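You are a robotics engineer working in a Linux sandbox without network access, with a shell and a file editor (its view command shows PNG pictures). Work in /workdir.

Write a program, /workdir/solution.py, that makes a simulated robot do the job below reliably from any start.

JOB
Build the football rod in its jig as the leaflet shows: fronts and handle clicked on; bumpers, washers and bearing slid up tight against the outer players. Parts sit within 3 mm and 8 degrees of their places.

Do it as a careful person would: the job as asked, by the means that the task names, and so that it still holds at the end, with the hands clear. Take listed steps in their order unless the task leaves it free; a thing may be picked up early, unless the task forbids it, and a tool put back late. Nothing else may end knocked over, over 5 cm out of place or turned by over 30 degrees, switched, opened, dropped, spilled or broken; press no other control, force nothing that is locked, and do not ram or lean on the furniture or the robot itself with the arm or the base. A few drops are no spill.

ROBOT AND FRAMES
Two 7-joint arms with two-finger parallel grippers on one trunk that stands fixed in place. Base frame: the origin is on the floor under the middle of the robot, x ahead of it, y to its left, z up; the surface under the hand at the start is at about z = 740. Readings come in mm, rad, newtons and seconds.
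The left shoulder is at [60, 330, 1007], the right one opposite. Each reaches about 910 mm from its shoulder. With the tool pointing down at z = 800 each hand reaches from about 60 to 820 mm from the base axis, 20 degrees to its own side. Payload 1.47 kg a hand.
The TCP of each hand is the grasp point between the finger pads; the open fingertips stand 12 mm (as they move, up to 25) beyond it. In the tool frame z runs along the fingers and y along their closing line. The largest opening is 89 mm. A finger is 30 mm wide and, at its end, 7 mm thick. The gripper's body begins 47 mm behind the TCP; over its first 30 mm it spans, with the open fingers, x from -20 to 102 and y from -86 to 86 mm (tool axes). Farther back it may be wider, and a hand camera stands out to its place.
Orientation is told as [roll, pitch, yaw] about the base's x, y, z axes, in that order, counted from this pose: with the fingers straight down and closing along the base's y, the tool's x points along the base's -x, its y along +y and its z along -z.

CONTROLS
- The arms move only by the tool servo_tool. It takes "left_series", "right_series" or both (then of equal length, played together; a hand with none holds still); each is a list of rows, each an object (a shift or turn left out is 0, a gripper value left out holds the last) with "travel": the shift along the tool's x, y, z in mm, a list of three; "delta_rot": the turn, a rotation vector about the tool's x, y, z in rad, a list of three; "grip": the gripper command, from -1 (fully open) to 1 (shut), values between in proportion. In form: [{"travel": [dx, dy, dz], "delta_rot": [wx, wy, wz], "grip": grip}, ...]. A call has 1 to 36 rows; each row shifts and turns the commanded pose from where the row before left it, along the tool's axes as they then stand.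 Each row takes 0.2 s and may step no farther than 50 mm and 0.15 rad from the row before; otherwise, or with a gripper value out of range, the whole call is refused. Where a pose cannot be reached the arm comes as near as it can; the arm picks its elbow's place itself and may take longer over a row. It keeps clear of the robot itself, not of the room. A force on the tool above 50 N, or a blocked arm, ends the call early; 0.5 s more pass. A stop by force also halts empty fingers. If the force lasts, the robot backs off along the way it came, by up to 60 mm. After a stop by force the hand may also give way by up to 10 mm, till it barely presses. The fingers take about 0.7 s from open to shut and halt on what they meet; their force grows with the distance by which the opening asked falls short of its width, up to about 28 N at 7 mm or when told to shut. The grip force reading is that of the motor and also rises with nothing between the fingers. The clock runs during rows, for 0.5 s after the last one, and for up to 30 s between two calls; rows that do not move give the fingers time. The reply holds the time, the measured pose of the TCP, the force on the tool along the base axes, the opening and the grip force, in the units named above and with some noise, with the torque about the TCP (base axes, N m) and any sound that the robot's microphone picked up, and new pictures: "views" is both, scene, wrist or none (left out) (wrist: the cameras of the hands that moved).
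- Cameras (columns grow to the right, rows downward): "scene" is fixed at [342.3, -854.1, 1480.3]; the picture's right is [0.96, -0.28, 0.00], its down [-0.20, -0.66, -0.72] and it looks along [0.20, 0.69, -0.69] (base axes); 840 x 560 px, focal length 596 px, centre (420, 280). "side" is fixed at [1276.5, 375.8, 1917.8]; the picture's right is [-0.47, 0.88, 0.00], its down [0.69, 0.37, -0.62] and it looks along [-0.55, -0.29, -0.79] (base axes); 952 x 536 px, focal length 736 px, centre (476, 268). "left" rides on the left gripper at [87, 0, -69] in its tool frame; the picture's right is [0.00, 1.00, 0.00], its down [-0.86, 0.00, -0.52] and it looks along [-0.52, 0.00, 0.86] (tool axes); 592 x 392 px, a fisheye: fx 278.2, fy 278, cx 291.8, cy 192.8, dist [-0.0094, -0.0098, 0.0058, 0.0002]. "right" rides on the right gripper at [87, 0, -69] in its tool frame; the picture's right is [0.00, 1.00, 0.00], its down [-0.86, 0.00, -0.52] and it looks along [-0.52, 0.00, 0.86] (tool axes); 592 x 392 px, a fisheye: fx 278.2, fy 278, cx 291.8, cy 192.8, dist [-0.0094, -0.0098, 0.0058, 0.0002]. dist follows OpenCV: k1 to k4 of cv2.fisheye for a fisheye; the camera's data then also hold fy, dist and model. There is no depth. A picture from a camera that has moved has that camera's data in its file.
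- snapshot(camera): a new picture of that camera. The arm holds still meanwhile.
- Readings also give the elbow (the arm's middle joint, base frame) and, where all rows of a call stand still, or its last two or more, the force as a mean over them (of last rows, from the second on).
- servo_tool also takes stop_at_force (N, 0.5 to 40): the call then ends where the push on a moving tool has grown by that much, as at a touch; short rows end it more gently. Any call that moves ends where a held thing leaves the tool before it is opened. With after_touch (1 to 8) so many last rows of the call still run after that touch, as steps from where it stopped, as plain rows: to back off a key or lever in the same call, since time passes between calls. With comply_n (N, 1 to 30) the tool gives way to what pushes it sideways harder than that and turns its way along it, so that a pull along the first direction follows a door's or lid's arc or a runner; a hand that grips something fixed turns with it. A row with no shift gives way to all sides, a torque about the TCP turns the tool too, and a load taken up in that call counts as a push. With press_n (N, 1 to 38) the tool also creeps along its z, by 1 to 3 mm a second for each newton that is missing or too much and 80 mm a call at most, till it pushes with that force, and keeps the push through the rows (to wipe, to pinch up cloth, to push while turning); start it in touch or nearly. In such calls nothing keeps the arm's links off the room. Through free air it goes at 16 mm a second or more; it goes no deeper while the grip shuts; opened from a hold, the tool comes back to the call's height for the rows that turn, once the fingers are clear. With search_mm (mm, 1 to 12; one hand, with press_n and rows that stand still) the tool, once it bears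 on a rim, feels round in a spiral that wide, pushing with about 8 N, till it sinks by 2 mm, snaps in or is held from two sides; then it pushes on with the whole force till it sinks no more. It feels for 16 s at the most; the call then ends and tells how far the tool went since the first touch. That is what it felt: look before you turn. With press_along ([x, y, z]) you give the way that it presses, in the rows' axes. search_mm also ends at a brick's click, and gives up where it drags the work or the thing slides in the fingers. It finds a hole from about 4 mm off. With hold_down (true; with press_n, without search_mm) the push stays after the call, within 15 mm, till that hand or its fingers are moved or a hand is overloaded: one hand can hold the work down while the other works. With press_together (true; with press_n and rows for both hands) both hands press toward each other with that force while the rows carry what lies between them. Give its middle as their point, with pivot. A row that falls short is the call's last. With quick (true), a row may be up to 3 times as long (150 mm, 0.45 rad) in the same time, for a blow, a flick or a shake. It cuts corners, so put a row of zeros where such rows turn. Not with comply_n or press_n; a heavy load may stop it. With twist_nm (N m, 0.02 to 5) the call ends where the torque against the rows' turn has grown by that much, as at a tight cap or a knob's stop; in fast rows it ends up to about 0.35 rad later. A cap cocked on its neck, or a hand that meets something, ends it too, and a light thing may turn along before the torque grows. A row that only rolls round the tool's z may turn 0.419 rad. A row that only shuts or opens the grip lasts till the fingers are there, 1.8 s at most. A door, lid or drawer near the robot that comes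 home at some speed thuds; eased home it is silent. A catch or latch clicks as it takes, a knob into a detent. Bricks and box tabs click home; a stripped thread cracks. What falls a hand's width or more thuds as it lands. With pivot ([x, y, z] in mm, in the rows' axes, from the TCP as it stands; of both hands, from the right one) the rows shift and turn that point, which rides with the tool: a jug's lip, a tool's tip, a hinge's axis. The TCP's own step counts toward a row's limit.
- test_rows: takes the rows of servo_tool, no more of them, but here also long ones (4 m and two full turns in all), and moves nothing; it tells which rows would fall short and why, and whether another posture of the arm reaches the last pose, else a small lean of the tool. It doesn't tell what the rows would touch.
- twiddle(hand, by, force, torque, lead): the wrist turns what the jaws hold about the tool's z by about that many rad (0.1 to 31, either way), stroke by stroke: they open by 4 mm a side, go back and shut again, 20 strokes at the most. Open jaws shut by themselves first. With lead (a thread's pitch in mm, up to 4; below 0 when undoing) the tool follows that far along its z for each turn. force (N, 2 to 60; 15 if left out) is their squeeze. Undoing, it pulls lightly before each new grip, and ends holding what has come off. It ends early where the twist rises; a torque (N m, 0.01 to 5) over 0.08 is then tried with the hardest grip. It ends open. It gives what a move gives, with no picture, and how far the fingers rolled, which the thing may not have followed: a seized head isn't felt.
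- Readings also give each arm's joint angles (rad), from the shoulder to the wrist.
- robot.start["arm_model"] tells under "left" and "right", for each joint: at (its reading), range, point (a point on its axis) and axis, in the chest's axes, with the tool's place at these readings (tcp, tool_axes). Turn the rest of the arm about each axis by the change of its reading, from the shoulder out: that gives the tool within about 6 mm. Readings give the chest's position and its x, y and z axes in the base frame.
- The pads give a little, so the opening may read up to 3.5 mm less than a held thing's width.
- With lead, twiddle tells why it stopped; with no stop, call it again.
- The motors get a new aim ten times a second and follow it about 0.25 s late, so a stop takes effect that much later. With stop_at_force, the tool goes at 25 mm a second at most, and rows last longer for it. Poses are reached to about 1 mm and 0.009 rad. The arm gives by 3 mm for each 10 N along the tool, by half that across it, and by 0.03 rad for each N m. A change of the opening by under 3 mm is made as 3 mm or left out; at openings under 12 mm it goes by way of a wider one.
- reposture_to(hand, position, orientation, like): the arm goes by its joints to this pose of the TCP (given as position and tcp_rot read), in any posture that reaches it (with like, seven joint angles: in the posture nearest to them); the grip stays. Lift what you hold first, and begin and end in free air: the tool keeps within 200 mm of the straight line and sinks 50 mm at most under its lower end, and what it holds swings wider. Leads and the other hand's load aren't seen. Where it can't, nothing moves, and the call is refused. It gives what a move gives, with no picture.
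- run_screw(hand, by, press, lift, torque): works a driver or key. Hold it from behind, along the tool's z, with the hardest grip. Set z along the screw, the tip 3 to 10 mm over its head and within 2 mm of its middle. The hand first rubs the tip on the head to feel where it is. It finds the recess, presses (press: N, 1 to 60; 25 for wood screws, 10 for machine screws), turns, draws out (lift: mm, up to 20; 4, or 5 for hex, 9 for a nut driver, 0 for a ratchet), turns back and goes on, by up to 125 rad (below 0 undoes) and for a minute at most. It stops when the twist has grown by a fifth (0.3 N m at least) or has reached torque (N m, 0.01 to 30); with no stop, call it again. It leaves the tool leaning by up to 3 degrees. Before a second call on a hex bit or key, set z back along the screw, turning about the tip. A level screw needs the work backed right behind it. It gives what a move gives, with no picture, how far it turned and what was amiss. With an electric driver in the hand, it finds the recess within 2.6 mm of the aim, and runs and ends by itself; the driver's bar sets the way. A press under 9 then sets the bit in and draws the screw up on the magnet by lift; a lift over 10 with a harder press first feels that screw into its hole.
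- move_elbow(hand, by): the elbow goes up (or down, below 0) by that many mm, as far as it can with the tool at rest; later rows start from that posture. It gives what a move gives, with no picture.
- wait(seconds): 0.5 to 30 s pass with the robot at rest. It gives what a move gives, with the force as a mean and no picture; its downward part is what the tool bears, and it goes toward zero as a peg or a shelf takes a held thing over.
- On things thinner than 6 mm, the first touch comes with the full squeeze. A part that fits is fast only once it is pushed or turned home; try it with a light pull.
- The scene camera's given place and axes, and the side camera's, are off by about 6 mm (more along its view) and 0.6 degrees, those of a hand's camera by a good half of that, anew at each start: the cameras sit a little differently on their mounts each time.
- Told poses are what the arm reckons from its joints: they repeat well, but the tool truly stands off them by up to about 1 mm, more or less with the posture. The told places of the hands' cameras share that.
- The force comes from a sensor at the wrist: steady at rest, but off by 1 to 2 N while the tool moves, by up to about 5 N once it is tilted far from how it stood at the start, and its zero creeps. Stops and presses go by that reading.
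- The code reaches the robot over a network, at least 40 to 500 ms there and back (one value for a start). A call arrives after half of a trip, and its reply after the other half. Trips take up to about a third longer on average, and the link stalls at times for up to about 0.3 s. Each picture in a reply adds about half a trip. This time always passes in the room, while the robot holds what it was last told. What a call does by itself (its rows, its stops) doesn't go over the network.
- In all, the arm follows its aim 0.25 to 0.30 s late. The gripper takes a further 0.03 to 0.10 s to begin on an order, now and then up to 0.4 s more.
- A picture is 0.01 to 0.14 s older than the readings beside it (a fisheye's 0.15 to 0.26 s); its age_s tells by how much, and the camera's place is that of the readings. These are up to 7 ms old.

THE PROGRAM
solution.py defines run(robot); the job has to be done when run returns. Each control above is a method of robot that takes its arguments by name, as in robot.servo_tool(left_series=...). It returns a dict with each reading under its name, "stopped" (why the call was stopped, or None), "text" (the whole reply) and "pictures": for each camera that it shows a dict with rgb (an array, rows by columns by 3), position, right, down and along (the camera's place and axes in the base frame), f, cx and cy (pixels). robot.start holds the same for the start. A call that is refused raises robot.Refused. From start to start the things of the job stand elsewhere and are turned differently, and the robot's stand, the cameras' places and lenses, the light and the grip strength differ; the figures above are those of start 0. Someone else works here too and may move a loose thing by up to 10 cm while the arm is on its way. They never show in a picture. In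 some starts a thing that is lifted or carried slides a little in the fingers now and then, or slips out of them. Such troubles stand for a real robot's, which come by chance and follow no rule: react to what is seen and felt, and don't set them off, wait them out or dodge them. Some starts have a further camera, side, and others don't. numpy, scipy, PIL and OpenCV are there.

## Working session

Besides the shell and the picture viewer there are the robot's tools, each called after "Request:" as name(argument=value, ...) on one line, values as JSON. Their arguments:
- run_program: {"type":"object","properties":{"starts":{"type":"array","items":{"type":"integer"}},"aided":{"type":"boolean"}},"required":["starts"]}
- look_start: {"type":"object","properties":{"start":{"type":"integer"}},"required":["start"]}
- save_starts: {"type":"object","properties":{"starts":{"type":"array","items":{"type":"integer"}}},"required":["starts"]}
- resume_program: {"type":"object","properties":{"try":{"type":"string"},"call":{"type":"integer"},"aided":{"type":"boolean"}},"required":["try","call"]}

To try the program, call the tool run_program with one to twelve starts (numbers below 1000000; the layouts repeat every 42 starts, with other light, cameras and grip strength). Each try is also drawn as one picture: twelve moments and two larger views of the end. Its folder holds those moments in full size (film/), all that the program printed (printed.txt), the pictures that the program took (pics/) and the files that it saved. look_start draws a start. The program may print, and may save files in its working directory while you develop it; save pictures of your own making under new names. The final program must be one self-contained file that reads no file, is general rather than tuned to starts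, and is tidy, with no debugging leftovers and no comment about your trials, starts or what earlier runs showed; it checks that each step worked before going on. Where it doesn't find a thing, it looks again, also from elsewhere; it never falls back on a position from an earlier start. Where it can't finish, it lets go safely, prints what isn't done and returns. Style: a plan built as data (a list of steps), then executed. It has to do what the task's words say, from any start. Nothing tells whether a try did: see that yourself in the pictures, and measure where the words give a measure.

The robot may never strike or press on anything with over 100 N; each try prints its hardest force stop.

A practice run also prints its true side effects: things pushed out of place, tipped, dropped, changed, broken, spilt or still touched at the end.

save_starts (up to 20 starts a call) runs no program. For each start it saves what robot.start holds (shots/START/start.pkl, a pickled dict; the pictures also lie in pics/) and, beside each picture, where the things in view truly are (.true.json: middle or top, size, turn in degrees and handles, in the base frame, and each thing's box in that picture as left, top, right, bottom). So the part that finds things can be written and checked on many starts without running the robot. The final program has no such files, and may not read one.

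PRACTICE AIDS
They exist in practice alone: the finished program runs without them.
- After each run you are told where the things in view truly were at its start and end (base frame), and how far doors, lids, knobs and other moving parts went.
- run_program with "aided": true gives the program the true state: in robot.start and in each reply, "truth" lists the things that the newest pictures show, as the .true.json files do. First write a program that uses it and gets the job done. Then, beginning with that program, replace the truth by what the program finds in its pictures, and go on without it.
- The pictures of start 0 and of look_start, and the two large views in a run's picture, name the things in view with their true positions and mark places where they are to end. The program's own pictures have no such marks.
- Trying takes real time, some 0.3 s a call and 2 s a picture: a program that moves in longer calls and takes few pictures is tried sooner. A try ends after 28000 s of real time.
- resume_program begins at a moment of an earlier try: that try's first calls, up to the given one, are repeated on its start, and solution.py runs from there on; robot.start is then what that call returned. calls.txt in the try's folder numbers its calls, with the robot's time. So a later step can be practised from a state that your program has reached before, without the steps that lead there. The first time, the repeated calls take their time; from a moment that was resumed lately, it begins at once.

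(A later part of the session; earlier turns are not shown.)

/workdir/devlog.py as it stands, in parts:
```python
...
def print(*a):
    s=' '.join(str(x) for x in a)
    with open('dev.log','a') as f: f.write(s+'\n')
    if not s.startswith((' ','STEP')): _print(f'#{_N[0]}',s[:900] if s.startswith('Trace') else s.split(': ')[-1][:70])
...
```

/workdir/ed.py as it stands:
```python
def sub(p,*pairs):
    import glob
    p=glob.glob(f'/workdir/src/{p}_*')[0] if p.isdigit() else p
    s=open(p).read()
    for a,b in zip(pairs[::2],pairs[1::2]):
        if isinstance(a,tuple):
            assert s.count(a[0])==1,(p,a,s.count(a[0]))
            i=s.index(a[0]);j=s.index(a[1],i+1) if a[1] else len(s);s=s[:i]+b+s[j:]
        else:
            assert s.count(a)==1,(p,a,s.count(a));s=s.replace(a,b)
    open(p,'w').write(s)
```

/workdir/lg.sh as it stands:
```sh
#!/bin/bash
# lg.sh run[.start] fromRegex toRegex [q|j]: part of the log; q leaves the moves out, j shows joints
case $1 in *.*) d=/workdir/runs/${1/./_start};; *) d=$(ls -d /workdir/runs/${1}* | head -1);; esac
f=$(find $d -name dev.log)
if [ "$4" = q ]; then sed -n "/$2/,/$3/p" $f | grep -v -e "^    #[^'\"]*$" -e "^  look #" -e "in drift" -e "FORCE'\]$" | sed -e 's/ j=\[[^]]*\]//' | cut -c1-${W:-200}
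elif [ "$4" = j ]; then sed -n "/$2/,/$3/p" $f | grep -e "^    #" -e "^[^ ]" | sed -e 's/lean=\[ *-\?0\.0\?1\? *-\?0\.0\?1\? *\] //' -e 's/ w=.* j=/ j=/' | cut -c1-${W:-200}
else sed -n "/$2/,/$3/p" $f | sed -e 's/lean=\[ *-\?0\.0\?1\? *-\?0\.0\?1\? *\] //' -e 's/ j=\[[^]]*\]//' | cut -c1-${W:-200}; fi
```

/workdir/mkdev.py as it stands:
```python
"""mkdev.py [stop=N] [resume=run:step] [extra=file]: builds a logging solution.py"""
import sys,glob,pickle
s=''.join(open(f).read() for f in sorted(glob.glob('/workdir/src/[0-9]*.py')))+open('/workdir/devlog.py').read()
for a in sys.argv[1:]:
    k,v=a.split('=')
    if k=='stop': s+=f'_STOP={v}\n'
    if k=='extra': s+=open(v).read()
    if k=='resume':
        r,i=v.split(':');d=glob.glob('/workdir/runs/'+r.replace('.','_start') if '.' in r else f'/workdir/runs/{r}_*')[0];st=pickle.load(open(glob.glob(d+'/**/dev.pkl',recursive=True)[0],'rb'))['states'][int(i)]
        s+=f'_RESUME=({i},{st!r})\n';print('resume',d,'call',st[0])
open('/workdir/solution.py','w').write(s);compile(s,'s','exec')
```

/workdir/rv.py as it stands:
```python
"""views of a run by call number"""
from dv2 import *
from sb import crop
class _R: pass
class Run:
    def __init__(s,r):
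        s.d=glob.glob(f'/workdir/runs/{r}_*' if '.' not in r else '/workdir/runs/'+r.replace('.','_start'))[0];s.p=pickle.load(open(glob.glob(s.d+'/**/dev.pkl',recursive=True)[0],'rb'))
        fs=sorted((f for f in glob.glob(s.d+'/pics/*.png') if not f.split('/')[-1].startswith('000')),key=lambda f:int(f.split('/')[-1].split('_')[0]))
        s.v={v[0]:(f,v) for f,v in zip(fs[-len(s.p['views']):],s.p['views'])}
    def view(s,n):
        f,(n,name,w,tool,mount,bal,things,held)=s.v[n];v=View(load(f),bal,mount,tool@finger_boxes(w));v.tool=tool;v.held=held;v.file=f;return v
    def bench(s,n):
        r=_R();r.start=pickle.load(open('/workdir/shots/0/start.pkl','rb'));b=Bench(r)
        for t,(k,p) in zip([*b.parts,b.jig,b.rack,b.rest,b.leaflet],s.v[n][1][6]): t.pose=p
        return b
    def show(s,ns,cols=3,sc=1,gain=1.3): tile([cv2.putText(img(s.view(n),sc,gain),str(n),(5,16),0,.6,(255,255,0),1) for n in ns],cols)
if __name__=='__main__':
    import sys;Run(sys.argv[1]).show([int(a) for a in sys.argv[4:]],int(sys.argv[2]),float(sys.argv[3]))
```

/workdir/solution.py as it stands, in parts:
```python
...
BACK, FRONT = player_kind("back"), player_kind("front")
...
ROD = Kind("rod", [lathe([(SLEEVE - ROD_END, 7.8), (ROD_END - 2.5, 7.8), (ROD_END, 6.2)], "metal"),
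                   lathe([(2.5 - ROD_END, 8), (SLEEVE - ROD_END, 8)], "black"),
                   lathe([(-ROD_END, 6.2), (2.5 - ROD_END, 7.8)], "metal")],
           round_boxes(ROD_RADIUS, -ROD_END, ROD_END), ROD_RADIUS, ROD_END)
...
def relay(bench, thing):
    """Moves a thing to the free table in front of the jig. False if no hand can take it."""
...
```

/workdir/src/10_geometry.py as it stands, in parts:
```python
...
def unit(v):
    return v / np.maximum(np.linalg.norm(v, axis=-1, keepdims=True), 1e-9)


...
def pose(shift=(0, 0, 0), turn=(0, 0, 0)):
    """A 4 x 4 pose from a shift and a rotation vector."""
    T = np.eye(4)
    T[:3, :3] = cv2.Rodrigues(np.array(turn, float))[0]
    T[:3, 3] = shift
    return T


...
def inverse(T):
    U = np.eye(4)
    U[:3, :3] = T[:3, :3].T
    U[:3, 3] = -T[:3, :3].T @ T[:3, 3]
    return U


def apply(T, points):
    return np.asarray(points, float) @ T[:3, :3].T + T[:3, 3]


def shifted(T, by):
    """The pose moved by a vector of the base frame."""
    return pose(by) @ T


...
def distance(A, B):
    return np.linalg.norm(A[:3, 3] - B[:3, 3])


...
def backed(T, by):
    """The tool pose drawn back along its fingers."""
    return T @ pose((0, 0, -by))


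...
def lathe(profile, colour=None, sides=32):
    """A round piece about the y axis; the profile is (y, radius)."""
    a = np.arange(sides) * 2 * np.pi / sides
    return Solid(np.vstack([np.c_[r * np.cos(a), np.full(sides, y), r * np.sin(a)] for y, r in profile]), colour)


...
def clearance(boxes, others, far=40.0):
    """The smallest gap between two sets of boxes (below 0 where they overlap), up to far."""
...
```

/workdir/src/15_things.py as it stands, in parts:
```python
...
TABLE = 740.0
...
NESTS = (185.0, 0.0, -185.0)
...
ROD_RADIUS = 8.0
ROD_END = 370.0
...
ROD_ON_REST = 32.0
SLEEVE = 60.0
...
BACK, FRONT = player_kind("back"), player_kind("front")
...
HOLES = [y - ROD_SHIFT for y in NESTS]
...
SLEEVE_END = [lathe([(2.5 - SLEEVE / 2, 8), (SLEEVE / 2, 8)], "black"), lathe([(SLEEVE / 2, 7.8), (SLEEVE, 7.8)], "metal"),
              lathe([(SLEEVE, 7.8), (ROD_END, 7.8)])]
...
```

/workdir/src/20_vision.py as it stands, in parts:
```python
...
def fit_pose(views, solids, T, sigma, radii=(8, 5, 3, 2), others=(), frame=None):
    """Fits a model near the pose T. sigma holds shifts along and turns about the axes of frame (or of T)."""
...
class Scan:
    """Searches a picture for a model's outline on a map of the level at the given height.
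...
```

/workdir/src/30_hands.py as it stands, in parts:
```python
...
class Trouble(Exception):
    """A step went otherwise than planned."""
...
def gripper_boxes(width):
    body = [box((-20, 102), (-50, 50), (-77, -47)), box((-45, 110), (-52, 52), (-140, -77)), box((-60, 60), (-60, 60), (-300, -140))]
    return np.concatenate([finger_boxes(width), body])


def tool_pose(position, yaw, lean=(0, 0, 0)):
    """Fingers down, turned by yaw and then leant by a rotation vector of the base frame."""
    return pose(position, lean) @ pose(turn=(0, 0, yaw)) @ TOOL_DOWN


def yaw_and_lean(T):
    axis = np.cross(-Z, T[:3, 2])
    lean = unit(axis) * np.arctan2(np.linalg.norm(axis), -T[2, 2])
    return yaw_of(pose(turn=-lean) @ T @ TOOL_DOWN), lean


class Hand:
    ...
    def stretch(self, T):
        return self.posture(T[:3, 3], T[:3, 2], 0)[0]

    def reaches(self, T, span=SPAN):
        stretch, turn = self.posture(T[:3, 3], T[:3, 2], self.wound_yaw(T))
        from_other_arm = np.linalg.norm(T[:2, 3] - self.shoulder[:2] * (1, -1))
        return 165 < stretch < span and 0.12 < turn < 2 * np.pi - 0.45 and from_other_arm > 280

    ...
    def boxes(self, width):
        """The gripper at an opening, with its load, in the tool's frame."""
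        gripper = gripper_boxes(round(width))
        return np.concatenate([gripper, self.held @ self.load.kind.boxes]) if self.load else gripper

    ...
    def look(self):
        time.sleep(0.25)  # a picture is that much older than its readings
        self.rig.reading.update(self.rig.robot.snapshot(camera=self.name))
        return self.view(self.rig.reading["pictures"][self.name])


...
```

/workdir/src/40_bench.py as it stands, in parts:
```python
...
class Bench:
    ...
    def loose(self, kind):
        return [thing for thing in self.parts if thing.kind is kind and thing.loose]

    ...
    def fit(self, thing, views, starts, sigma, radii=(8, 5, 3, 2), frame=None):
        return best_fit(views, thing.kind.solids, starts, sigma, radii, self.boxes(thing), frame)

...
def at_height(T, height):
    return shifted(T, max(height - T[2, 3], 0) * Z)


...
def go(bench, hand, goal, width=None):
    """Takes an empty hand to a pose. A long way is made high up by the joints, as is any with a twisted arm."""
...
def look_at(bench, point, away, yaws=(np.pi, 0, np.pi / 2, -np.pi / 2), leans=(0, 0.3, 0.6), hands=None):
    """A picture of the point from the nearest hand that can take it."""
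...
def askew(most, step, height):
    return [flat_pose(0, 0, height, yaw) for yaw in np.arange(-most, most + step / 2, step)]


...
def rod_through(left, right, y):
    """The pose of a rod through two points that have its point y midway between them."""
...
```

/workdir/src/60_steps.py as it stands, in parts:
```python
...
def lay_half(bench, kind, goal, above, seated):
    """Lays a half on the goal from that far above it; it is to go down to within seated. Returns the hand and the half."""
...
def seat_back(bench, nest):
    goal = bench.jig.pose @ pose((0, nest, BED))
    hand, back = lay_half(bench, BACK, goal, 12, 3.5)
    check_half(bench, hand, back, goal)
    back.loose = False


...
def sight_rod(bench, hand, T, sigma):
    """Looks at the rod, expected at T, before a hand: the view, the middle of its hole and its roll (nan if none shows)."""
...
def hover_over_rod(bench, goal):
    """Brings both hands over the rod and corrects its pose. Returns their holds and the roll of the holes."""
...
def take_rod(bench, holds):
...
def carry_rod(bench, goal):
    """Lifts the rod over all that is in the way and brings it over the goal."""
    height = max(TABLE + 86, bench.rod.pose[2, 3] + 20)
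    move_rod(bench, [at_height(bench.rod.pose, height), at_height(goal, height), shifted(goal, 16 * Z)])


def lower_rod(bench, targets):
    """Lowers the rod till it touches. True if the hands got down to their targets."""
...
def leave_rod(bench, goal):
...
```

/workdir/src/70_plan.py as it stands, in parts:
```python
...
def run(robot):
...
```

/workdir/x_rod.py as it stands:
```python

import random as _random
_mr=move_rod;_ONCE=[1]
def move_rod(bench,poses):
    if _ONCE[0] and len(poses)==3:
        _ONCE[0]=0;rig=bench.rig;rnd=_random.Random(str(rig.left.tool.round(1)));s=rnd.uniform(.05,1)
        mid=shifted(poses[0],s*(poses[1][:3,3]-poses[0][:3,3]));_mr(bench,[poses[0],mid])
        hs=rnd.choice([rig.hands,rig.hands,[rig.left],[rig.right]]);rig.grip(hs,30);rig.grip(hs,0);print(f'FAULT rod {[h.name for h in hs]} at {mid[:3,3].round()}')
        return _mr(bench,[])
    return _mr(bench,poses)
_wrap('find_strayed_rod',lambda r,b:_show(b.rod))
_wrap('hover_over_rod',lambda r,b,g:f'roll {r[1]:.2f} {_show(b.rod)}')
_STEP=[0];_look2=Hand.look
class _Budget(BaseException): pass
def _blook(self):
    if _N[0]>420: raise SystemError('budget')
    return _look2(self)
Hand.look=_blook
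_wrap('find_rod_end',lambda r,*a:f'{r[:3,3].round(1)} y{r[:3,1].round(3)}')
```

```bash
cd /workdir && python - <<'E'
from ed import sub
sub('15','''BARE_END = [lathe([(-SLEEVE, 7.8), (SLEEVE / 2 - 2.5, 7.8), (SLEEVE / 2, 6.2)], "metal"), lathe([(-ROD_END, 7.8), (-SLEEVE, 7.8)])]''',
'''GLEAM = [lathe([(200, 6.5), (ROD_END - 1, 6.5)], "light"), lathe([(0, 7.8), (200, 7.8)])]''')
sub('40',('def find_rod_end','def find_sleeve'),'''def look_across_rod(bench, side, point):
    return [look_at(bench, point, 230, side * np.array(yaws), hands=[bench.hand(side)]) for yaws in ((0, 0.6), (np.pi, 2.5))]


def find_strayed_rod(bench):
    """Finds the rod wherever it lies between the leaflet and the front of the jig: its black end, then the gleam of the other."""
    length, heights, others = 2 * ROD_END - SLEEVE, TABLE + np.arange(ROD_RADIUS, 100, 14), bench.boxes(bench.rod)

    def best(fits):
        fits = [fit for fit in fits if fit.count > 100 and fit.agreement > 0.5]
        if not fits:
            raise Trouble("the rod is not to be seen")
        return max(fits, key=lambda fit: fit.agreement).pose

    middle = np.array([bench.jig.pose[0, 3] + 110, bench.rod.pose[1, 3] - length / 2, TABLE + 30])
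    views = look_across_rod(bench, -1, middle)
    sleeve = best(fit_pose(views, SLEEVE_END, T, (5, 4, 10, 0.06, 0, 0.04), (14, 8, 5, 3, 2), others) for view, height in product(views, heights)
                  for _, T in Scan(view, middle, (190, 105), height, SLEEVE).run(SLEEVE_END, askew(0.2, 0.05, height))[:2])
    near, (x, y, _) = at_height(sleeve, heights[0])[:3, 3], apply(sleeve, length * Y)
    views = look_across_rod(bench, 1, np.array([x, y, TABLE + 30]))
    starts = [rod_through(near + length * unit((x + aside, y, height) - near), near, 0) for aside, height in product(range(-32, 33, 8), heights)]
    fits = [fit_pose(views, GLEAM, T, (0, 0, 0, 0.008, 0, 0.008), (10, 6, 3, 2), others, pose(near)) for T in starts]
    far = best(fit for fit in fits if apply(fit.pose, length / 2 * Y)[2] > TABLE + 4) @ pose(length / 2 * Y)
    bench.rod.pose = rod_through(at_height(far, heights[0])[:3, 3], near, 0)


''')
sub('60',('def rod_holds','def fit_rod'),'''BESIDE_HOLES = [(1, HOLES[1] + behind) for behind in (60, 48, 75, 90)] + [(-1, HOLES[2] - behind) for behind in (60, 48, 75, 90)]
NEAR_ENDS = [(side, side * out) for out in (330, 310, 290, 350, 270, *range(190, 60, -20)) for side in (1, -1)]


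def rod_holds(bench, goal, places):
    """For both hands, tool poses in the rod's frame, each at the first of its places (side, y) that will do."""
    rod, room, holds = bench.rod, bench.room(bench.rod), {}
    for high, lean, (side, y) in product((15, 19, 22), (0.3, 0.4, 0.2, 0.5, 0.1, 0, 0.6, 0.7, -0.2), places):
        hand, hold = bench.hand(side), backed(tool_pose((0, y, 0), side * np.pi / 2, -lean * Y), high)
        if hand not in holds and all(hand.reaches(T @ hold) and clearance(T @ hold @ gripper_boxes(26), room, 3) > 0.5
                                     for T in (rod.pose, goal)):
            holds[hand] = hold
    if len(holds) < 2:
        find_strayed_rod(bench)
        raise Trouble("the hands cannot take hold of the rod")
    return {hand: holds[hand] for hand in bench.rig.hands}


''')
sub('60','''def hover_over_rod(bench, goal):''','''def hover_over_rod(bench, goal, places):''','rod_holds(bench, goal)\n','rod_holds(bench, goal, places)\n','width=29)','width=27)',
('def take_rod_holes_up','def hole_misses'),'''def on_rest(bench):
    return shifted(bench.rest.pose, ROD_ON_REST * Z)


def return_rod(bench, turn, places):
    """Takes the rod at those places and lays it on its rest, turned by that much."""
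    goal = on_rest(bench) @ pose(turn=turn * Y)
    take_rod(bench, hover_over_rod(bench, goal, places)[0])
    carry_rod(bench, goal)
    lower_rod(bench, {hand: goal @ inverse(hand.held) for hand in bench.rig.hands})
    leave_rod(bench, on_rest(bench))


def recover_rod(bench):
    """Brings a rod that has strayed back to its rest, and sees whether it has knocked a back out of its nest."""
    find_strayed_rod(bench)
    if distance(bench.rod.pose, on_rest(bench)) > 6:
        return_rod(bench, 0, NEAR_ENDS)
    for back in [thing for thing in bench.players if not thing.loose]:
        back.loose = True
        with suppress(Trouble):
            check_half(bench, look_at(bench, back.pose[:3, 3], 150), back, back.pose)
            back.loose = False
    for nest in NESTS:
        seat_back(bench, nest)


def take_rod_holes_up(bench, goal):
    """Takes the rod with its holes near the top. A rod that has rolled is first turned on its rest, bit by bit."""
    for turns_made in range(9):
        holds, roll = hover_over_rod(bench, goal, BESIDE_HOLES)
        if abs(roll) < 0.4:
            return take_rod(bench, holds)
        if np.isnan(roll) and turns_made == 0:
            recover_rod(bench)
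        else:
            return_rod(bench, -0.4 if roll > 0 else 0.4, BESIDE_HOLES)
    raise Trouble("the holes of the rod do not come to the top")


''','''    take_rod_holes_up(bench, goal)
    carry_rod''','''    if distance(bench.rod.pose, on_rest(bench)) > 6 or bench.loose(BACK):
        recover_rod(bench)
    take_rod_holes_up(bench, goal)
    carry_rod''',
'''def check_half(bench, hand, thing, goal):
    view = hand.look()
''','''def check_half(bench, view, thing, goal):
''','''    hand, back = lay_half(bench, BACK, goal, 12, 3.5)
    check_half(bench, hand, back, goal)
    back.loose = False
''','''    if all(thing.loose or distance(thing.pose, goal) > 1 for thing in bench.players):
        hand, back = lay_half(bench, BACK, goal, 12, 3.5)
        check_half(bench, hand.look(), back, goal)
        back.loose = False
''','check_half(bench, hand, front, goal)','check_half(bench, hand.look(), front, goal)')
E
sed -i '/find_rod_end/d; s/lambda r,b,g:/lambda r,b,*a:/; s/_N\[0\]>420/_N[0]>480/' x_rod.py; grep -n "rig.grip(rig.hands, 29)" src/60_steps.py
cat > m54.py <<'E'
from rv import *
import sys,dv2
def _no(b): pass
dv2.find_strayed_rod=_no
for r in sys.argv[1:]:
    R=Run(r);n=sorted(R.v)[-9];b=R.bench(n);rod=b.rod
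    try: H=rod_holds(b,on_rest(b),NEAR_ENDS);print(r,rod.pose[:3,3].round(),[(h.name,T[:3,3].round(),yaw_and_lean(T)[1].round(1)) for h,T in H.items()])
    except Trouble as e: print(r,rod.pose[:3,3].round(),e)
E
python m54.py 025.3 025.5 025.6 025.7 025.10 025.11 024.6
```

```text
193:        rig.grip(rig.hands, 29)
025.3 [628.   8. 748.] the hands cannot take hold of the rod
025.5 [707. -82. 748.] [('left', array([  0., 330.,  19.]), array([ 0., -0.,  0.])), ('right', array([  -2., -330.,   19.]), array([ 0. , -0.1,  0. ]))]
025.6 [686. -47. 754.] [('left', array([ -4., 330.,  14.]), array([ 0. , -0.3,  0. ])), ('right', array([  -2., -290.,   19.]), array([ 0. , -0.1,  0. ]))]
025.7 [670. -91. 753.] [('left', array([ -4., 330.,  14.]), array([ 0. , -0.3,  0. ])), ('right', array([  -2., -290.,   19.]), array([ 0. , -0.1,  0. ]))]
025.10 [ 623. -111.  750.] [('left', array([ -1., 350.,  15.]), array([ 0. , -0.1,  0. ])), ('right', array([  -2., -190.,   19.]), array([ 0. , -0.1,  0. ]))]
025.11 [653. -68. 748.] [('left', array([  0., 310.,  19.]), array([ 0., -0.,  0.])), ('right', array([   0., -330.,   19.]), array([ 0., -0.,  0.]))]
024.6 [763. -14. 748.] the hands cannot take hold of the rod
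```

```bash
cd /workdir && sed -i 's/rig.grip(rig.hands, 29)/rig.grip(rig.hands, 27)/' src/60_steps.py && cat > m50.py <<'E'
from rv import *
import sys
for r in sys.argv[1:]:
  R=Run(r);n=sorted(R.v)[-9];b=R.bench(n);rod=b.rod;goal=on_rest(b)
  print([t.pose[:3,3].round().tolist() for t in b.players[3:]])
  for hand in b.rig.hands:
   for y in (270,290,310,330,350):
    for lean in (.2,):
     hold=backed(tool_pose((0,hand.side*y,0),hand.side*np.pi/2,-lean*Y),22)
     print(hand.name,y,[(bool(hand.reaches(T@hold)),round(hand.stretch(T@hold)),round(float(clearance(T@hold@gripper_boxes(26),b.room(rod),3)),1)) for T in (rod.pose,goal)],
      [round(float(clearance(rod.pose@hold@gripper_boxes(26),b.boxes(among=[getattr(b,k)]),9)),1) for k in ['jig','rack','rest','leaflet']])
E
python m50.py 025.3 024.6
```

```text
[[623.0, 409.0, 740.0], [630.0, 570.0, 740.0], [370.0, 282.0, 740.0]]
left 270 [(True, 443, -11.4), (True, 548, 3.0)] [-8.5, 9.0, 9.0, 9.0]
left 290 [(True, 441, -7.5), (True, 548, 3.0)] [-7.5, 9.0, 9.0, 9.0]
left 310 [(True, 440, -3.3), (True, 549, 3.0)] [-3.3, 9.0, 9.0, 9.0]
left 330 [(True, 440, -2.2), (True, 551, 3.0)] [9.0, 9.0, 9.0, 9.0]
left 350 [(True, 441, -6.3), (True, 553, 3.0)] [9.0, 9.0, 9.0, 9.0]
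right 270 [(True, 445, 1.1), (True, 550, 3.0)] [9.0, 9.0, 9.0, 9.0]
right 290 [(True, 442, 1.1), (True, 546, 3.0)] [9.0, 9.0, 9.0, 9.0]
right 310 [(True, 441, 1.1), (True, 544, 3.0)] [9.0, 9.0, 9.0, 9.0]
right 330 [(True, 440, 1.1), (True, 542, 3.0)] [9.0, 9.0, 9.0, 9.0]
right 350 [(True, 440, 1.1), (True, 540, 3.0)] [9.0, 9.0, 9.0, 9.0]
[[490.0, 412.0, 740.0], [714.0, 440.0, 740.0], [707.0, 264.0, 740.0]]
left 270 [(True, 576, -14.0), (True, 602, 3.0)] [9.0, 9.0, -14.0, 9.0]
left 290 [(True, 574, -13.9), (True, 602, 3.0)] [9.0, 9.0, -13.9, 9.0]
left 310 [(True, 572, -4.4), (True, 603, 3.0)] [9.0, 9.0, -4.4, 9.0]
left 330 [(True, 572, -3.5), (True, 604, 3.0)] [9.0, 9.0, 9.0, 9.0]
left 350 [(True, 571, -3.8), (True, 606, 3.0)] [9.0, 9.0, 9.0, 9.0]
right 270 [(True, 581, 3.0), (True, 602, 3.0)] [9.0, 9.0, 9.0, 9.0]
right 290 [(True, 580, 3.0), (True, 599, 3.0)] [9.0, 9.0, 9.0, 9.0]
right 310 [(True, 580, 3.0), (True, 596, 3.0)] [9.0, 9.0, 9.0, 9.0]
right 330 [(True, 580, 3.0), (True, 595, 3.0)] [9.0, 9.0, 9.0, 9.0]
right 350 [(True, 581, 3.0), (True, 594, 3.0)] [9.0, 9.0, 9.0, 9.0]
```

```bash
cd /workdir && python - <<'E'
from ed import sub
sub('60','''    if len(holds) < 2:
        find_strayed_rod(bench)
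''','''    if len(holds) < 2:
        for front in bench.loose(FRONT):
            if front.pose is not None and clearance(front.pose @ FRONT.boxes, rod.pose @ ROD.boxes) < 25:
                relay(bench, front)
        find_strayed_rod(bench)
''')
E
python mkdev.py stop=10 extra=x_rod.py && python -c "import solution" && python -m pyflakes solution.py 2>/dev/null | head
```

```text
(no output)
```

Request:
run_program(starts=[3,6,7,10,11], aided=true)

```text
start 3: the program ran to its end; ended at 549 s after 286 calls; force stops 0; side effects: none; picture: runs/026_start3/film.png
truly, at the start (base frame, mm): player back middle [431.0, -164.0, 747.0], turned 20.0 degrees; player back middle [695.0, -304.0, 747.0], turned -70.0 degrees; player back middle [326.0, -215.0, 747.0], turned -15.0 degrees; football rod middle [732.0, 43.0, 772.0], turned 179.0 degrees; rod washer middle [638.0, 186.0, 764.0], turned -175.0 degrees; rod bumper middle [642.0, 136.0, 763.0], turned -175.0 degrees; rod bumper middle [648.0, 71.0, 763.0], turned -175.0 degrees; rod washer middle [653.0, 22.0, 764.0], turned -175.0 degrees; rod bearing middle [658.0, -33.0, 767.0], turned -175.0 degrees; player front middle [368.0, 282.0, 747.0], turned -31.0 degrees; player front middle [628.0, 572.0, 747.0], turned -129.0 degrees; player front middle [623.0, 410.0, 747.0], turned 22.0 degrees; rod handle middle [667.0, -148.0, 764.0], turned -175.0 degrees; fittings rack middle [654.0, -3.0, 749.0], turned -85.0 degrees; rod rest middle [732.0, 43.0, 756.0], turned -91.0 degrees
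truly, at the end (base frame, mm): player back middle [532.0, 85.0, 789.0], turned -90.0 degrees; player back middle [532.0, -100.0, 789.0], turned -90.0 degrees; player back middle [532.0, 270.0, 789.0], turned -90.0 degrees; football rod middle [547.0, -25.0, 796.0], turned 0.0 degrees; rod washer middle [638.0, 186.0, 764.0], turned -175.0 degrees; rod bumper middle [643.0, 136.0, 763.0], turned -175.0 degrees; rod bumper middle [649.0, 72.0, 763.0], turned -175.0 degrees; rod washer middle [654.0, 22.0, 764.0], turned -175.0 degrees; rod bearing middle [659.0, -33.0, 767.0], turned -175.0 degrees; player front middle [368.0, 282.0, 747.0], turned -31.0 degrees; player front middle [628.0, 572.0, 747.0], turned -129.0 degrees; player front middle [623.0, 410.0, 747.0], turned 22.0 degrees; rod handle middle [669.0, -147.0, 764.0], turned -174.0 degrees
#104 FAULT rod ['right'] at [559. -20. 826.]
#104 the rod is not in both hands
#151 the fingers did not get round the rod
#192 the fingers did not get round the rod
#286 click the right front on; click the middle front on; click the left fr

start 6: the program ran to its end; ended at 694 s after 360 calls; force stops 0; side effects: none; picture: runs/026_start6/film.png
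truly, at the start (base frame, mm): player back middle [557.0, -214.0, 747.0], turned -78.0 degrees; player back middle [467.0, -299.0, 747.0], turned -99.0 degrees; player back middle [541.0, -422.0, 747.0], turned 98.0 degrees; football rod middle [788.0, 36.0, 772.0], turned 179.0 degrees; rod washer middle [681.0, 156.0, 764.0], turned -180.0 degrees; rod bumper middle [682.0, 106.0, 763.0], turned -179.0 degrees; rod bumper middle [682.0, 41.0, 763.0], turned -180.0 degrees; rod washer middle [683.0, -9.0, 764.0], turned -179.0 degrees; rod bearing middle [683.0, -64.0, 767.0], turned -179.0 degrees; player front middle [705.0, 262.0, 747.0], turned -12.0 degrees; player front middle [491.0, 411.0, 747.0], turned 105.0 degrees; player front middle [712.0, 438.0, 747.0], turned 14.0 degrees; rod handle middle [684.0, -179.0, 764.0], turned -179.0 degrees; fittings rack middle [682.0, -34.0, 749.0], turned -89.0 degrees
truly, at the end (base frame, mm): player back middle [582.0, -150.0, 789.0], turned -90.0 degrees; player back middle [582.0, 220.0, 789.0], turned -90.0 degrees; player back middle [582.0, 35.0, 789.0], turned -90.0 degrees; football rod middle [597.0, -75.0, 796.0], turned 0.0 degrees; rod washer middle [681.0, 156.0, 764.0], turned -180.0 degrees; rod bumper middle [682.0, 106.0, 763.0], turned -180.0 degrees; rod bumper middle [682.0, 41.0, 763.0], turned -180.0 degrees; rod washer middle [683.0, -9.0, 764.0], turned -179.0 degrees; rod bearing middle [683.0, -64.0, 767.0], turned -179.0 degrees; player front middle [705.0, 262.0, 747.0], turned -12.0 degrees; player front middle [491.0, 411.0, 747.0], turned 105.0 degrees; player front middle [712.0, 438.0, 747.0], turned 14.0 degrees; rod handle middle [684.0, -179.0, 764.0], turned -179.0 degrees
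#89 the fingers met something beside the back
#98 the fingers met something beside the back
#125 FAULT rod ['left', 'right'] at [615. -63. 826.]
#125 the rod is not in both hands
#167 the fingers did not get round the rod
#183 the rod is not to be seen
#223 the fingers did not get round the rod
#264 the fingers did not get round the rod
#360 click the right front on; click the middle front on; click the left fr

start 7: the program ran to its end; ended at 375 s after 201 calls; force stops 0; side effects: none; picture: runs/026_start7/film.png
truly, at the start (base frame, mm): player back middle [508.0, -319.0, 747.0], turned -84.0 degrees; player back middle [429.0, -205.0, 747.0], turned -164.0 degrees; player back middle [676.0, -397.0, 747.0], turned 3.0 degrees; football rod middle [792.0, -42.0, 772.0], turned 179.0 degrees; rod washer middle [686.0, 130.0, 764.0], turned -174.0 degrees; rod bumper middle [691.0, 80.0, 763.0], turned -174.0 degrees; rod bumper middle [699.0, 16.0, 763.0], turned -174.0 degrees; rod washer middle [704.0, -34.0, 764.0], turned -174.0 degrees; rod bearing middle [710.0, -88.0, 767.0], turned -174.0 degrees; player front middle [707.0, 311.0, 747.0], turned 159.0 degrees; player front middle [523.0, 327.0, 747.0], turned 108.0 degrees; player front middle [734.0, 455.0, 747.0], turned -141.0 degrees; rod handle middle [723.0, -203.0, 764.0], turned -174.0 degrees; fittings rack middle [706.0, -59.0, 749.0], turned -84.0 degrees
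truly, at the end (base frame, mm): player back middle [582.0, -15.0, 789.0], turned -90.0 degrees; player back middle [582.0, 170.0, 789.0], turned -90.0 degrees; player back middle [582.0, -200.0, 789.0], turned -90.0 degrees; football rod middle [596.0, -125.0, 796.0], turned 0.0 degrees; rod washer middle [686.0, 130.0, 764.0], turned -174.0 degrees; rod bumper middle [691.0, 80.0, 763.0], turned -174.0 degrees; rod bumper middle [699.0, 16.0, 763.0], turned -174.0 degrees; rod washer middle [704.0, -34.0, 764.0], turned -174.0 degrees; rod bearing middle [710.0, -88.0, 767.0], turned -174.0 degrees; player front middle [707.0, 311.0, 747.0], turned 159.0 degrees; player front middle [523.0, 327.0, 747.0], turned 108.0 degrees; player front middle [734.0, 455.0, 747.0], turned -141.0 degrees; rod handle middle [723.0, -203.0, 764.0], turned -174.0 degrees
#104 FAULT rod ['right'] at [ 599. -124.  826.]
#104 the rod is not in both hands
#124 the rod is not to be seen
#201 click the right front on; click the middle front on; click the left fr

start 10: the program ran to its end; ended at 559 s after 330 calls; force stops 0; side effects: none; picture: runs/026_start10/film.png
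truly, at the start (base frame, mm): player back middle [643.0, -372.0, 747.0], turned 150.0 degrees; player back middle [560.0, -366.0, 747.0], turned 2.0 degrees; player back middle [346.0, -409.0, 747.0], turned 70.0 degrees; football rod middle [728.0, -36.0, 772.0], turned 178.0 degrees; rod washer middle [644.0, 156.0, 764.0], turned -179.0 degrees; rod bumper middle [645.0, 106.0, 763.0], turned -179.0 degrees; rod bumper middle [646.0, 41.0, 763.0], turned -179.0 degrees; rod washer middle [647.0, -9.0, 764.0], turned -179.0 degrees; rod bearing middle [648.0, -64.0, 767.0], turned -179.0 degrees; player front middle [538.0, 257.0, 747.0], turned 91.0 degrees; player front middle [561.0, 389.0, 747.0], turned -2.0 degrees; player front middle [434.0, 471.0, 747.0], turned -97.0 degrees; rod handle middle [650.0, -179.0, 764.0], turned -179.0 degrees; fittings rack middle [647.0, -34.0, 749.0], turned -89.0 degrees; rod rest middle [728.0, -36.0, 756.0], turned -92.0 degrees
truly, at the end (base frame, mm): player back middle [532.0, -15.0, 789.0], turned -90.0 degrees; player back middle [532.0, 170.0, 789.0], turned -90.0 degrees; player back middle [532.0, -200.0, 789.0], turned -90.0 degrees; football rod middle [546.0, -125.0, 796.0], turned -180.0 degrees; rod washer middle [642.0, 156.0, 764.0], turned 0.0 degrees; rod bumper middle [643.0, 106.0, 763.0], turned 0.0 degrees; rod bumper middle [643.0, 41.0, 763.0], turned 0.0 degrees; rod washer middle [644.0, -9.0, 764.0], turned 1.0 degrees; rod bearing middle [646.0, -65.0, 767.0], turned 179.0 degrees; player front middle [538.0, 257.0, 747.0], turned 91.0 degrees; player front middle [561.0, 389.0, 747.0], turned -2.0 degrees; player front middle [434.0, 471.0, 747.0], turned -97.0 degrees; rod handle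 middle [647.0, -180.0, 764.0], turned -180.0 degrees
#94 the back slipped out of the fingers
#121 FAULT rod ['left'] at [650. -75. 826.]
#121 the rod is not in both hands
#330 click the right front on; click the middle front on; click the left fr

start 11: the program ran to its end; ended at 346 s after 184 calls; force stops 0; side effects: none; picture: runs/026_start11/film.png
truly, at the start (base frame, mm): player back middle [444.0, -352.0, 747.0], turned -140.0 degrees; player back middle [647.0, -390.0, 747.0], turned 131.0 degrees; player back middle [338.0, -140.0, 747.0], turned 46.0 degrees; football rod middle [724.0, -17.0, 772.0], turned -179.0 degrees; rod washer middle [655.0, 163.0, 764.0], turned -178.0 degrees; rod bumper middle [656.0, 113.0, 763.0], turned -178.0 degrees; rod bumper middle [658.0, 48.0, 763.0], turned -178.0 degrees; rod washer middle [659.0, -2.0, 764.0], turned -178.0 degrees; rod bearing middle [661.0, -57.0, 767.0], turned -178.0 degrees; player front middle [722.0, 274.0, 747.0], turned 94.0 degrees; player front middle [510.0, 367.0, 747.0], turned -134.0 degrees; player front middle [647.0, 419.0, 747.0], turned 69.0 degrees; rod handle middle [664.0, -172.0, 764.0], turned -178.0 degrees; fittings rack middle [659.0, -27.0, 749.0], turned -88.0 degrees
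truly, at the end (base frame, mm): player back middle [532.0, 35.0, 789.0], turned -90.0 degrees; player back middle [532.0, -149.0, 789.0], turned -90.0 degrees; player back middle [532.0, 220.0, 789.0], turned -90.0 degrees; football rod middle [546.0, -74.0, 796.0], turned 180.0 degrees; rod washer middle [649.0, 162.0, 764.0], turned 2.0 degrees; rod bumper middle [653.0, 113.0, 763.0], turned -178.0 degrees; rod bumper middle [655.0, 47.0, 763.0], turned -178.0 degrees; rod washer middle [657.0, -2.0, 764.0], turned -178.0 degrees; rod bearing middle [659.0, -57.0, 767.0], turned -178.0 degrees; player front middle [719.0, 274.0, 747.0], turned 94.0 degrees; player front middle [510.0, 367.0, 747.0], turned -134.0 degrees; player front middle [647.0, 419.0, 747.0], turned 69.0 degrees; rod handle middle [663.0, -172.0, 764.0], turned -178.0 degrees
#105 FAULT rod ['right'] at [681. -32. 826.]
#105 the rod is not in both hands
#184 click the right front on; click the middle front on; click the left fr
```

```bash
cd /workdir && W=190 ./lg.sh 026.6 "STEP 8" "STEP 9" | grep -v "plan_grasp\|swing\|in drift" | head -40
```

```text
STEP 8 lay the right back in its nest after call 78 t=158 cpu=27
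    #79 160s r n=4  p=[590.8 35.0 979.5] yaw=0.00 w=43.2 g=0.0 F=[0.2 -0.2 -0.4] 
    #81 165s r n=5  p=[530.8 -219.1 811.8] yaw=-2.93 w=40.4 g=0.1 F=[-0.2 -0.1 0.4] 
  look #82 right by _blook/take w=40.4
  fit back in refit a=0.87/196 d=[ 0.6 -0.2 -0.2] [ 0.  -0.  -0.2] at [ 556.6 -213.9  739.8] truth [557.0, -214.0, 747.0] yaw -78.0 tilt 0 err [-0.4  0.1 -0.2]
  fit back in refit a=0.88/198 d=[ 0.6 -0.2 -0.2] [ 0.  -0.  -0.2] at [ 556.6 -213.9  739.8] truth [557.0, -214.0, 747.0] yaw -78.0 tilt 0 err [-0.4  0.1 -0.2]
    #83 166s r n=1  p=[531.3 -219.8 806.8] yaw=-2.94 w=40.4 g=0.1 F=[-0.3 -0.2 0.1] 
    #84 168s r n=6 saf p=[530.9 -220.1 773.3] yaw=-2.94 w=40.4 g=0.1 F=[-0.3 -0.7 0.1] ['stopped in row 6 (right hand): FORCE']
    #85 169s r n=1  p=[531.0 -219.4 818.1] yaw=-2.94 w=40.4 g=0.0 F=[0.1 0.0 -0.7] 
    #86 171s r n=4  p=[530.2 -213.6 840.0] yaw=3.14 w=60.4 g=0.1 F=[-0.3 -0.3 -0.1] 
  look #87 right by _blook/look_at w=60.4
  fit back in refit a=0.89/168 d=[ 0.1  0.4 -0.1] [ 0. -0.  0.] at [ 556.7 -213.5  739.7] truth [557.0, -214.0, 747.0] yaw -78.0 tilt 0 err [-0.3  0.5 -0.3]
  fit back in refit a=0.89/168 d=[ 0.1  0.4 -0.1] [ 0. -0.  0.] at [ 556.7 -213.4  739.7] truth [557.0, -214.0, 747.0] yaw -78.0 tilt 0 err [-0.3  0.6 -0.3]
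    #88 173s r n=5  p=[657.4 -179.6 864.0] yaw=3.14 w=60.4 g=0.1 F=[-0.5 0.0 -0.1] 
  look #89 right by _blook/look_at w=60.4
  fit handle in refit a=0.97/154 d=[0.9 0.8 0.1] [-0.   0.   0.1] at [ 683.8 -178.5  764.1] truth [684.0, -179.0, 764.0] yaw -179.0 tilt 90 err [-0.2  0.5  0.1]
  fit handle in refit a=0.95/153 d=[0.9 0.8 0.1] [-0.   0.   0.1] at [ 683.8 -178.4  764.1] truth [684.0, -179.0, 764.0] yaw -179.0 tilt 90 err [-0.2  0.6  0.1]
lay the right back in its nest: the fingers met something beside the back
    #90 176s r n=6  p=[531.4 -218.7 811.8] yaw=-2.94 w=40.4 g=0.0 F=[0.3 -0.1 0.3] 
  look #91 right by _blook/take w=40.4
  fit back in refit a=0.88/194 d=[-0.1 -0.2  0. ] [-0.  0. -0.] at [ 556.6 -213.6  739.7] truth [557.0, -214.0, 747.0] yaw -78.0 tilt 0 err [-0.4  0.4 -0.3]
  fit back in refit a=0.87/194 d=[-0.1 -0.2  0. ] [-0.  0. -0.] at [ 556.5 -213.6  739.7] truth [557.0, -214.0, 747.0] yaw -78.0 tilt 0 err [-0.5  0.4 -0.3]
    #92 177s r n=1  p=[531.5 -218.6 806.8] yaw=-2.94 w=40.4 g=0.1 F=[-0.3 -0.2 0.2] 
    #93 179s r n=5 saf p=[530.9 -218.6 775.5] yaw=-2.94 w=40.4 g=0.0 F=[-0.5 -0.8 0.9] ['stopped in row 5 (right hand): FORCE']
    #94 180s r n=2  p=[530.6 -219.0 820.5] yaw=-2.94 w=40.4 g=0.1 F=[-0.1 -0.4 -0.1] 
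    #95 182s r n=4  p=[531.2 -213.8 840.1] yaw=3.14 w=60.4 g=0.0 F=[-0.2 -0.1 0.3] 
  look #96 right by _blook/look_at w=60.4
  fit back in refit a=0.88/169 d=[ 0.1  0.  -0.1] [ 0.  -0.   0.1] at [ 556.6 -213.6  739.7] truth [557.0, -214.0, 747.0] yaw -78.0 tilt 0 err [-0.4  0.4 -0.3]
  fit back in refit a=0.88/169 d=[ 0.1 -0.  -0.1] [ 0.  -0.   0.1] at [ 556.6 -213.6  739.7] truth [557.0, -214.0, 747.0] yaw -78.0 tilt 0 err [-0.4  0.4 -0.3]
    #97 184s r n=5  p=[658.9 -178.2 864.0] yaw=3.14 w=60.4 g=0.0 F=[0.1 -0.5 0.0] 
  look #98 right by _blook/look_at w=60.4
  fit handle in refit a=0.94/155 d=[-0.1 -0.2  0.1] [-0.  0. -0.] at [ 683.8 -178.7  764.2] truth [684.0, -179.0, 764.0] yaw -179.0 tilt 90 err [-0.2  0.3  0.2]
  fit handle in refit a=0.94/155 d=[-0.1 -0.2  0.1] [-0.   0.  -0.1] at [ 683.8 -178.7  764.2] truth [684.0, -179.0, 764.0] yaw -179.0 tilt 90 err [-0.2  0.3  0.2]
lay the right back in its nest: the fingers met something beside the back
    #99 187s r n=7  p=[546.1 -215.9 815.2] yaw=-2.93 lean=[-0.06  0.24] w=32.4 g=0.0 F=[-0.1 -0.1 0.3] 
  look #100 right by _blook/take w=32.4
  fit back in refit a=0.70/203 d=[-0.3 -0.1 -0.1] [ 0.  -0.  -0.1] at [ 556.4 -213.8  739.6] truth [557.0, -214.0, 747.0] yaw -78.0 tilt 0 err [-0.6  0.2 -0.4]
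  fit back in refit a=0.70/206 d=[ 0.  -0.1  0. ] [-0.   0.  -0.1] at [ 556.7 -213.7  739.7] truth [557.0, -214.0, 747.0] yaw -78.0 tilt 0 err [-0.3  0.3 -0.3]
    #101 188s r n=1  p=[545.0 -215.8 811.4] yaw=-2.93 lean=[-0.05  0.24] w=32.4 g=0.0 F=[-0.2 -0.2 0.2] 
    #102 190s r n=6 saf p=[535.1 -218.1 771.8] yaw=-2.93 lean=[-0.05  0.25] w=32.4 g=0.1 F=[-0.1 -0.1 0.3] 
```

```bash
cd /workdir && for s in 3 6; do echo == $s; W=165 ./lg.sh 026.$s "FAULT" "STEP 10" | grep -B12 "did not get round" | grep -e "hover_over\|saf\|did not\|find_strayed_rod:\|w=[0-2]\?[0-9]\.[0-9] g=[12]" | sed -e 's/ x\[[^]]*\]//'| head -24; done
```

```text
== 3
  find_strayed_rod: rod at [609.4 -16.9 788. ] y[-0.2   0.97  0.11] truth [610.0, -17.0, 790.0] yaw -15.0 tilt 97 err [-0.6  0.1 -2. ] (10s)
lay the rod over the pins: the fingers did not get round the rod
  find_strayed_rod: rod at [611.  -16.9 789.5] y[-0.21  0.97  0.12] truth [611.0, -17.0, 790.0] yaw -23.0 tilt 97 err [ 0.   0.1 -0.5] (10s)
lay the rod over the pins: the fingers did not get round the rod
== 6
  find_strayed_rod: rod at [627.9 -64.9 804.2] y[0.04 1.   0.  ] truth [628.0, -65.0, 803.0] yaw 178.0 tilt 90 err [-0.1  0.1  1.2] (10s)
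lay the rod over the pins: the fingers did not get round the rod
  find_strayed_rod: rod at [632.9 -64.6 804.4] y[0.02 1.   0.01] truth [633.0, -65.0, 803.0] yaw 179.0 tilt 90 err [-0.1  0.4  1.4] (10s)
lay the rod over the pins: the fingers did not get round the rod
  find_strayed_rod: rod at [637.  -64.8 803.9] y[0.04 1.   0.  ] truth [637.0, -65.0, 803.0] yaw 178.0 tilt 90 err [-0.   0.2  0.9] (10s)
lay the rod over the pins: the fingers did not get round the rod
```

```bash
cd /workdir && W=175 ./lg.sh 026.6 "FAULT" "STEP 10" | grep -v "scan in\|look #\|swing" | sed -n 14,40p; W=175 ./lg.sh 026.3 "FAULT" "STEP 10" | grep -v "scan in\|look #\|swing" | sed -n 16,34p
```

```text
    #145 277s r n=5  p=[598.6 -396.2 855.7] yaw=-1.60 lean=[-0.01 -0.31] w=36.0 g=0.0 F=[-0.3 -0.3 0.4] 
  fit rod in fit_rod a=0.46/134 d=[ 2.3  0.  -0. ] [ 0.  -0.   0.6] at [628.5 -64.7 806.2] truth [622.0, -65.0, 804.0] yaw 179.0 tilt 90 err [6.5 0.3 2.2]
  find_hole: [  0.   -10.    -0.24]
  fit rod in fit_rod a=0.99/146 d=[-0.7 -0.  -0. ] [0.  0.  0.2] at [620.8 -64.5 803.8] truth [622.0, -65.0, 804.0] yaw 179.0 tilt 90 err [-1.2  0.5 -0.2]
  find_hole: [  0.01 -11.5    0.52]
  hover_over_rod: roll nan rod at [623.6 -64.6 804.7] x[ 1.   -0.06  0.  ] y[0.06 1.   0.01] truth [622.0, -65.0, 804.0] yaw 179.0 tilt 90 err [1.6 0.4 0.7]
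    #148 279s l n=1  p=[612.7 265.8 858.9] yaw=1.55 lean=[-0.  -0.3] w=27.2 g=0.0 F=[-0.1 0.4 0.2] 
    #148 279s r n=1  p=[598.5 -396.1 856.0] yaw=-1.60 lean=[-0.01 -0.31] w=27.2 g=0.0 F=[-0.2 -0.3 0.4] 
    #149 280s l n=1  p=[631.7 265.0 848.4] yaw=1.51 lean=[ 0.  -0.3] w=27.2 g=0.0 F=[0.0 0.3 0.4] 
    #149 280s r n=1  p=[594.0 -394.7 838.4] yaw=-1.63 lean=[-0.  -0.3] w=27.2 g=0.0 F=[-0.4 -0.3 0.3] 
    #150 280s l n=1  p=[630.0 265.2 846.3] yaw=1.51 lean=[ 0.  -0.3] w=27.2 g=0.1 F=[0.0 0.3 0.1] 
    #150 280s r n=1  p=[593.6 -393.9 837.1] yaw=-1.63 lean=[-0.  -0.3] w=27.2 g=0.0 F=[-0.3 -0.2 0.0] 
    #151 282s l n=4 saf p=[634.3 265.0 837.4] yaw=1.51 lean=[-0.  -0.3] w=27.2 g=0.0 F=[0.0 0.3 0.1] ['stopped in row 4 (right hand): FORCE']
    #151 282s r n=4 saf p=[599.1 -394.5 829.2] yaw=-1.63 lean=[-0.   -0.31] w=27.2 g=0.0 F=[-0.3 -0.5 0.3] ['stopped in row 4 (right hand): FORCE']
    #152 283s l n=1  p=[619.8 264.7 879.8] yaw=1.51 lean=[-0.  -0.3] w=27.2 g=0.0 F=[-0.1 -0.1 0.5] 
    #152 283s r n=1  p=[585.1 -395.0 871.7] yaw=-1.63 lean=[-0.   -0.31] w=27.2 g=0.1 F=[-0.3 -0.4 0.3] 
    #153 285s l n=3  p=[619.8 265.2 979.2] yaw=1.51 lean=[-0.  -0.3] w=26.8 g=0.0 F=[-0.2 0.2 -0.3] 
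    #155 288s l n=1  p=[328.8 480.0 980.1] yaw=1.57 w=27.2 g=0.0 F=[-0.2 0.2 0.1] 
    #156 291s r n=10  p=[699.4 -410.0 917.0] yaw=-0.60 w=60.0 g=0.1 F=[-0.3 -0.6 0.2] 
    #158 296s r n=20  p=[683.3 -405.2 916.7] yaw=3.14 w=60.0 g=0.2 F=[-0.4 0.0 0.2] 
    #160 304s r n=2  p=[684.0 -404.8 979.3] yaw=-3.14 w=60.0 g=0.1 F=[-0.3 -0.4 -0.6] 
    #162 308s r n=1  p=[330.4 -480.2 980.2] yaw=-1.57 w=60.0 g=0.0 F=[-0.2 -0.5 0.1] 
    #164 313s l n=2  p=[648.7 278.5 917.0] yaw=0.60 w=60.0 g=0.0 F=[-0.2 0.1 0.3] 
    #166 319s l n=20  p=[632.4 274.0 915.7] yaw=3.14 w=60.0 g=0.1 F=[0.0 0.2 0.3] 
  find_strayed_rod: rod at [627.9 -64.9 804.2] x[ 1.   -0.04  0.  ] y[0.04 1.   0.  ] truth [628.0, -65.0, 803.0] yaw 178.0 tilt 90 err [-0.1  0.1  1.2] (10s)
lay the rod over the pins: the fingers did not get round the rod
    #168 324s l n=2  p=[632.4 273.7 980.2] yaw=3.14 w=60.0 g=0.0 F=[0.0 -0.1 0.5] 
    #125 252s l n=15  p=[537.4 310.2 843.3] yaw=1.59 lean=[-0.02 -0.3 ] w=36.0 g=0.1 F=[-0.1 -0.3 0.3] 
    #127 257s r n=5  p=[551.6 -348.8 854.8] yaw=-1.54 lean=[-0.01 -0.3 ] w=36.0 g=0.1 F=[0.4 0.0 -0.2] 
  fit rod in fit_rod a=0.38/103 d=[-2.  0. -0.] [ 0.   0.  -0.8] at [560.4 -20.6 796.5] truth [563.0, -20.0, 804.0] yaw -179.0 tilt 90 err [-2.6 -0.6 -7.5]
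  find_hole: [ 0.    4.   -0.68]
  fit rod in fit_rod a=0.97/144 d=[ 0.6 -0.   0. ] [ 0.  -0.  -0.8] at [565.3 -20.5 798.1] truth [563.0, -20.0, 804.0] yaw -179.0 tilt 90 err [ 2.3 -0.5 -5.9]
  find_hole: [ 0.01 11.25  0.33]
  hover_over_rod: roll nan rod at [563.3 -20.6 797.5] x[ 1.    0.03 -0.  ] y[-0.03  1.   -0.02] truth [563.0, -20.0, 804.0] yaw -179.0 tilt 90 err [ 0.3 -0.6 -6.5]
    #130 259s l n=1  p=[537.4 310.5 843.5] yaw=1.59 lean=[-0.02 -0.3 ] w=27.2 g=0.2 F=[-0.2 -0.2 0.2] 
    #130 259s r n=1  p=[551.6 -348.9 854.8] yaw=-1.54 lean=[-0.01 -0.3 ] w=27.2 g=0.0 F=[0.3 0.1 -0.2] 
    #131 260s l n=1  p=[541.8 309.9 830.3] yaw=1.61 lean=[-0.01 -0.31] w=27.2 g=0.9 F=[0.2 0.3 3.5] 
    #131 260s r n=1  p=[564.2 -349.3 842.0] yaw=-1.54 lean=[-0.01 -0.3 ] w=27.2 g=0.1 F=[0.6 0.2 -0.2] 
    #132 261s l n=1  p=[541.8 309.8 830.0] yaw=1.61 lean=[-0.01 -0.31] w=27.6 g=1.4 F=[0.2 0.7 5.7] 
    #132 261s r n=1  p=[562.3 -349.4 841.6] yaw=-1.54 lean=[-0.01 -0.3 ] w=27.2 g=0.0 F=[0.4 0.3 -0.1] 
    #133 262s l n=1  p=[542.0 309.8 829.8] yaw=1.61 lean=[-0.01 -0.32] w=27.6 g=2.1 F=[1.1 1.0 7.4] 
    #133 262s r n=1  p=[562.6 -350.7 841.7] yaw=-1.54 lean=[-0.01 -0.3 ] w=27.2 g=0.0 F=[0.4 0.1 -0.2] 
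    #134 262s l n=1  p=[541.9 309.7 829.6] yaw=1.61 lean=[-0.01 -0.32] w=28.1 g=2.2 F=[1.5 0.2 8.5] 
    #134 262s r n=1  p=[563.5 -349.4 841.8] yaw=-1.54 lean=[-0.01 -0.3 ] w=27.2 g=0.2 F=[0.3 -0.1 -0.1] 
    #135 264s l n=4 saf p=[545.9 309.3 800.2] yaw=1.61 lean=[-0.01 -0.3 ] w=27.2 g=0.0 F=[0.0 -0.4 0.4] 
    #135 264s r n=4 saf p=[570.1 -349.5 818.8] yaw=-1.54 lean=[-0.01 -0.3 ] w=27.2 g=0.0 F=[0.3 0.3 0.0] 
```

```bash
cd /workdir && python - <<'E'
from ed import sub
sub('60',('def hover_over_rod','def take_rod('),'''def hover_over_rod(bench, goal, places):
    """Brings both hands over the rod and returns their holds."""
    holds = rod_holds(bench, goal, places)
    for hand, hold in holds.items():
        go(bench, hand, backed(bench.rod.pose @ hold, 40), 36)
    return holds


def sight_holes(bench):
    """Corrects the rod's pose by the holes before the two hands, and returns their roll."""
    left, right = (sight_rod(bench, hand, bench.rod.pose, (3, 0, 0.5, 0.002, 0, 0.01)) for hand in bench.rig.hands)
    bench.rod.pose = rod_through(left.hole, right.hole, np.mean(HOLES[1:]))
    return (left.roll + right.roll) / 2


''','hover_over_rod(bench, goal, places)[0])','hover_over_rod(bench, goal, places))',
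'holds, roll = hover_over_rod(bench, goal, BESIDE_HOLES)','holds, roll = hover_over_rod(bench, goal, BESIDE_HOLES), sight_holes(bench)')
E
sed -i "s/^_wrap('hover_over_rod.*/_wrap('sight_holes',lambda r,b:f'roll {r:.2f} {_show(b.rod)}')/" x_rod.py
python mkdev.py extra=x_fault.py && python -c "import solution"
```

```text
(no output)
```

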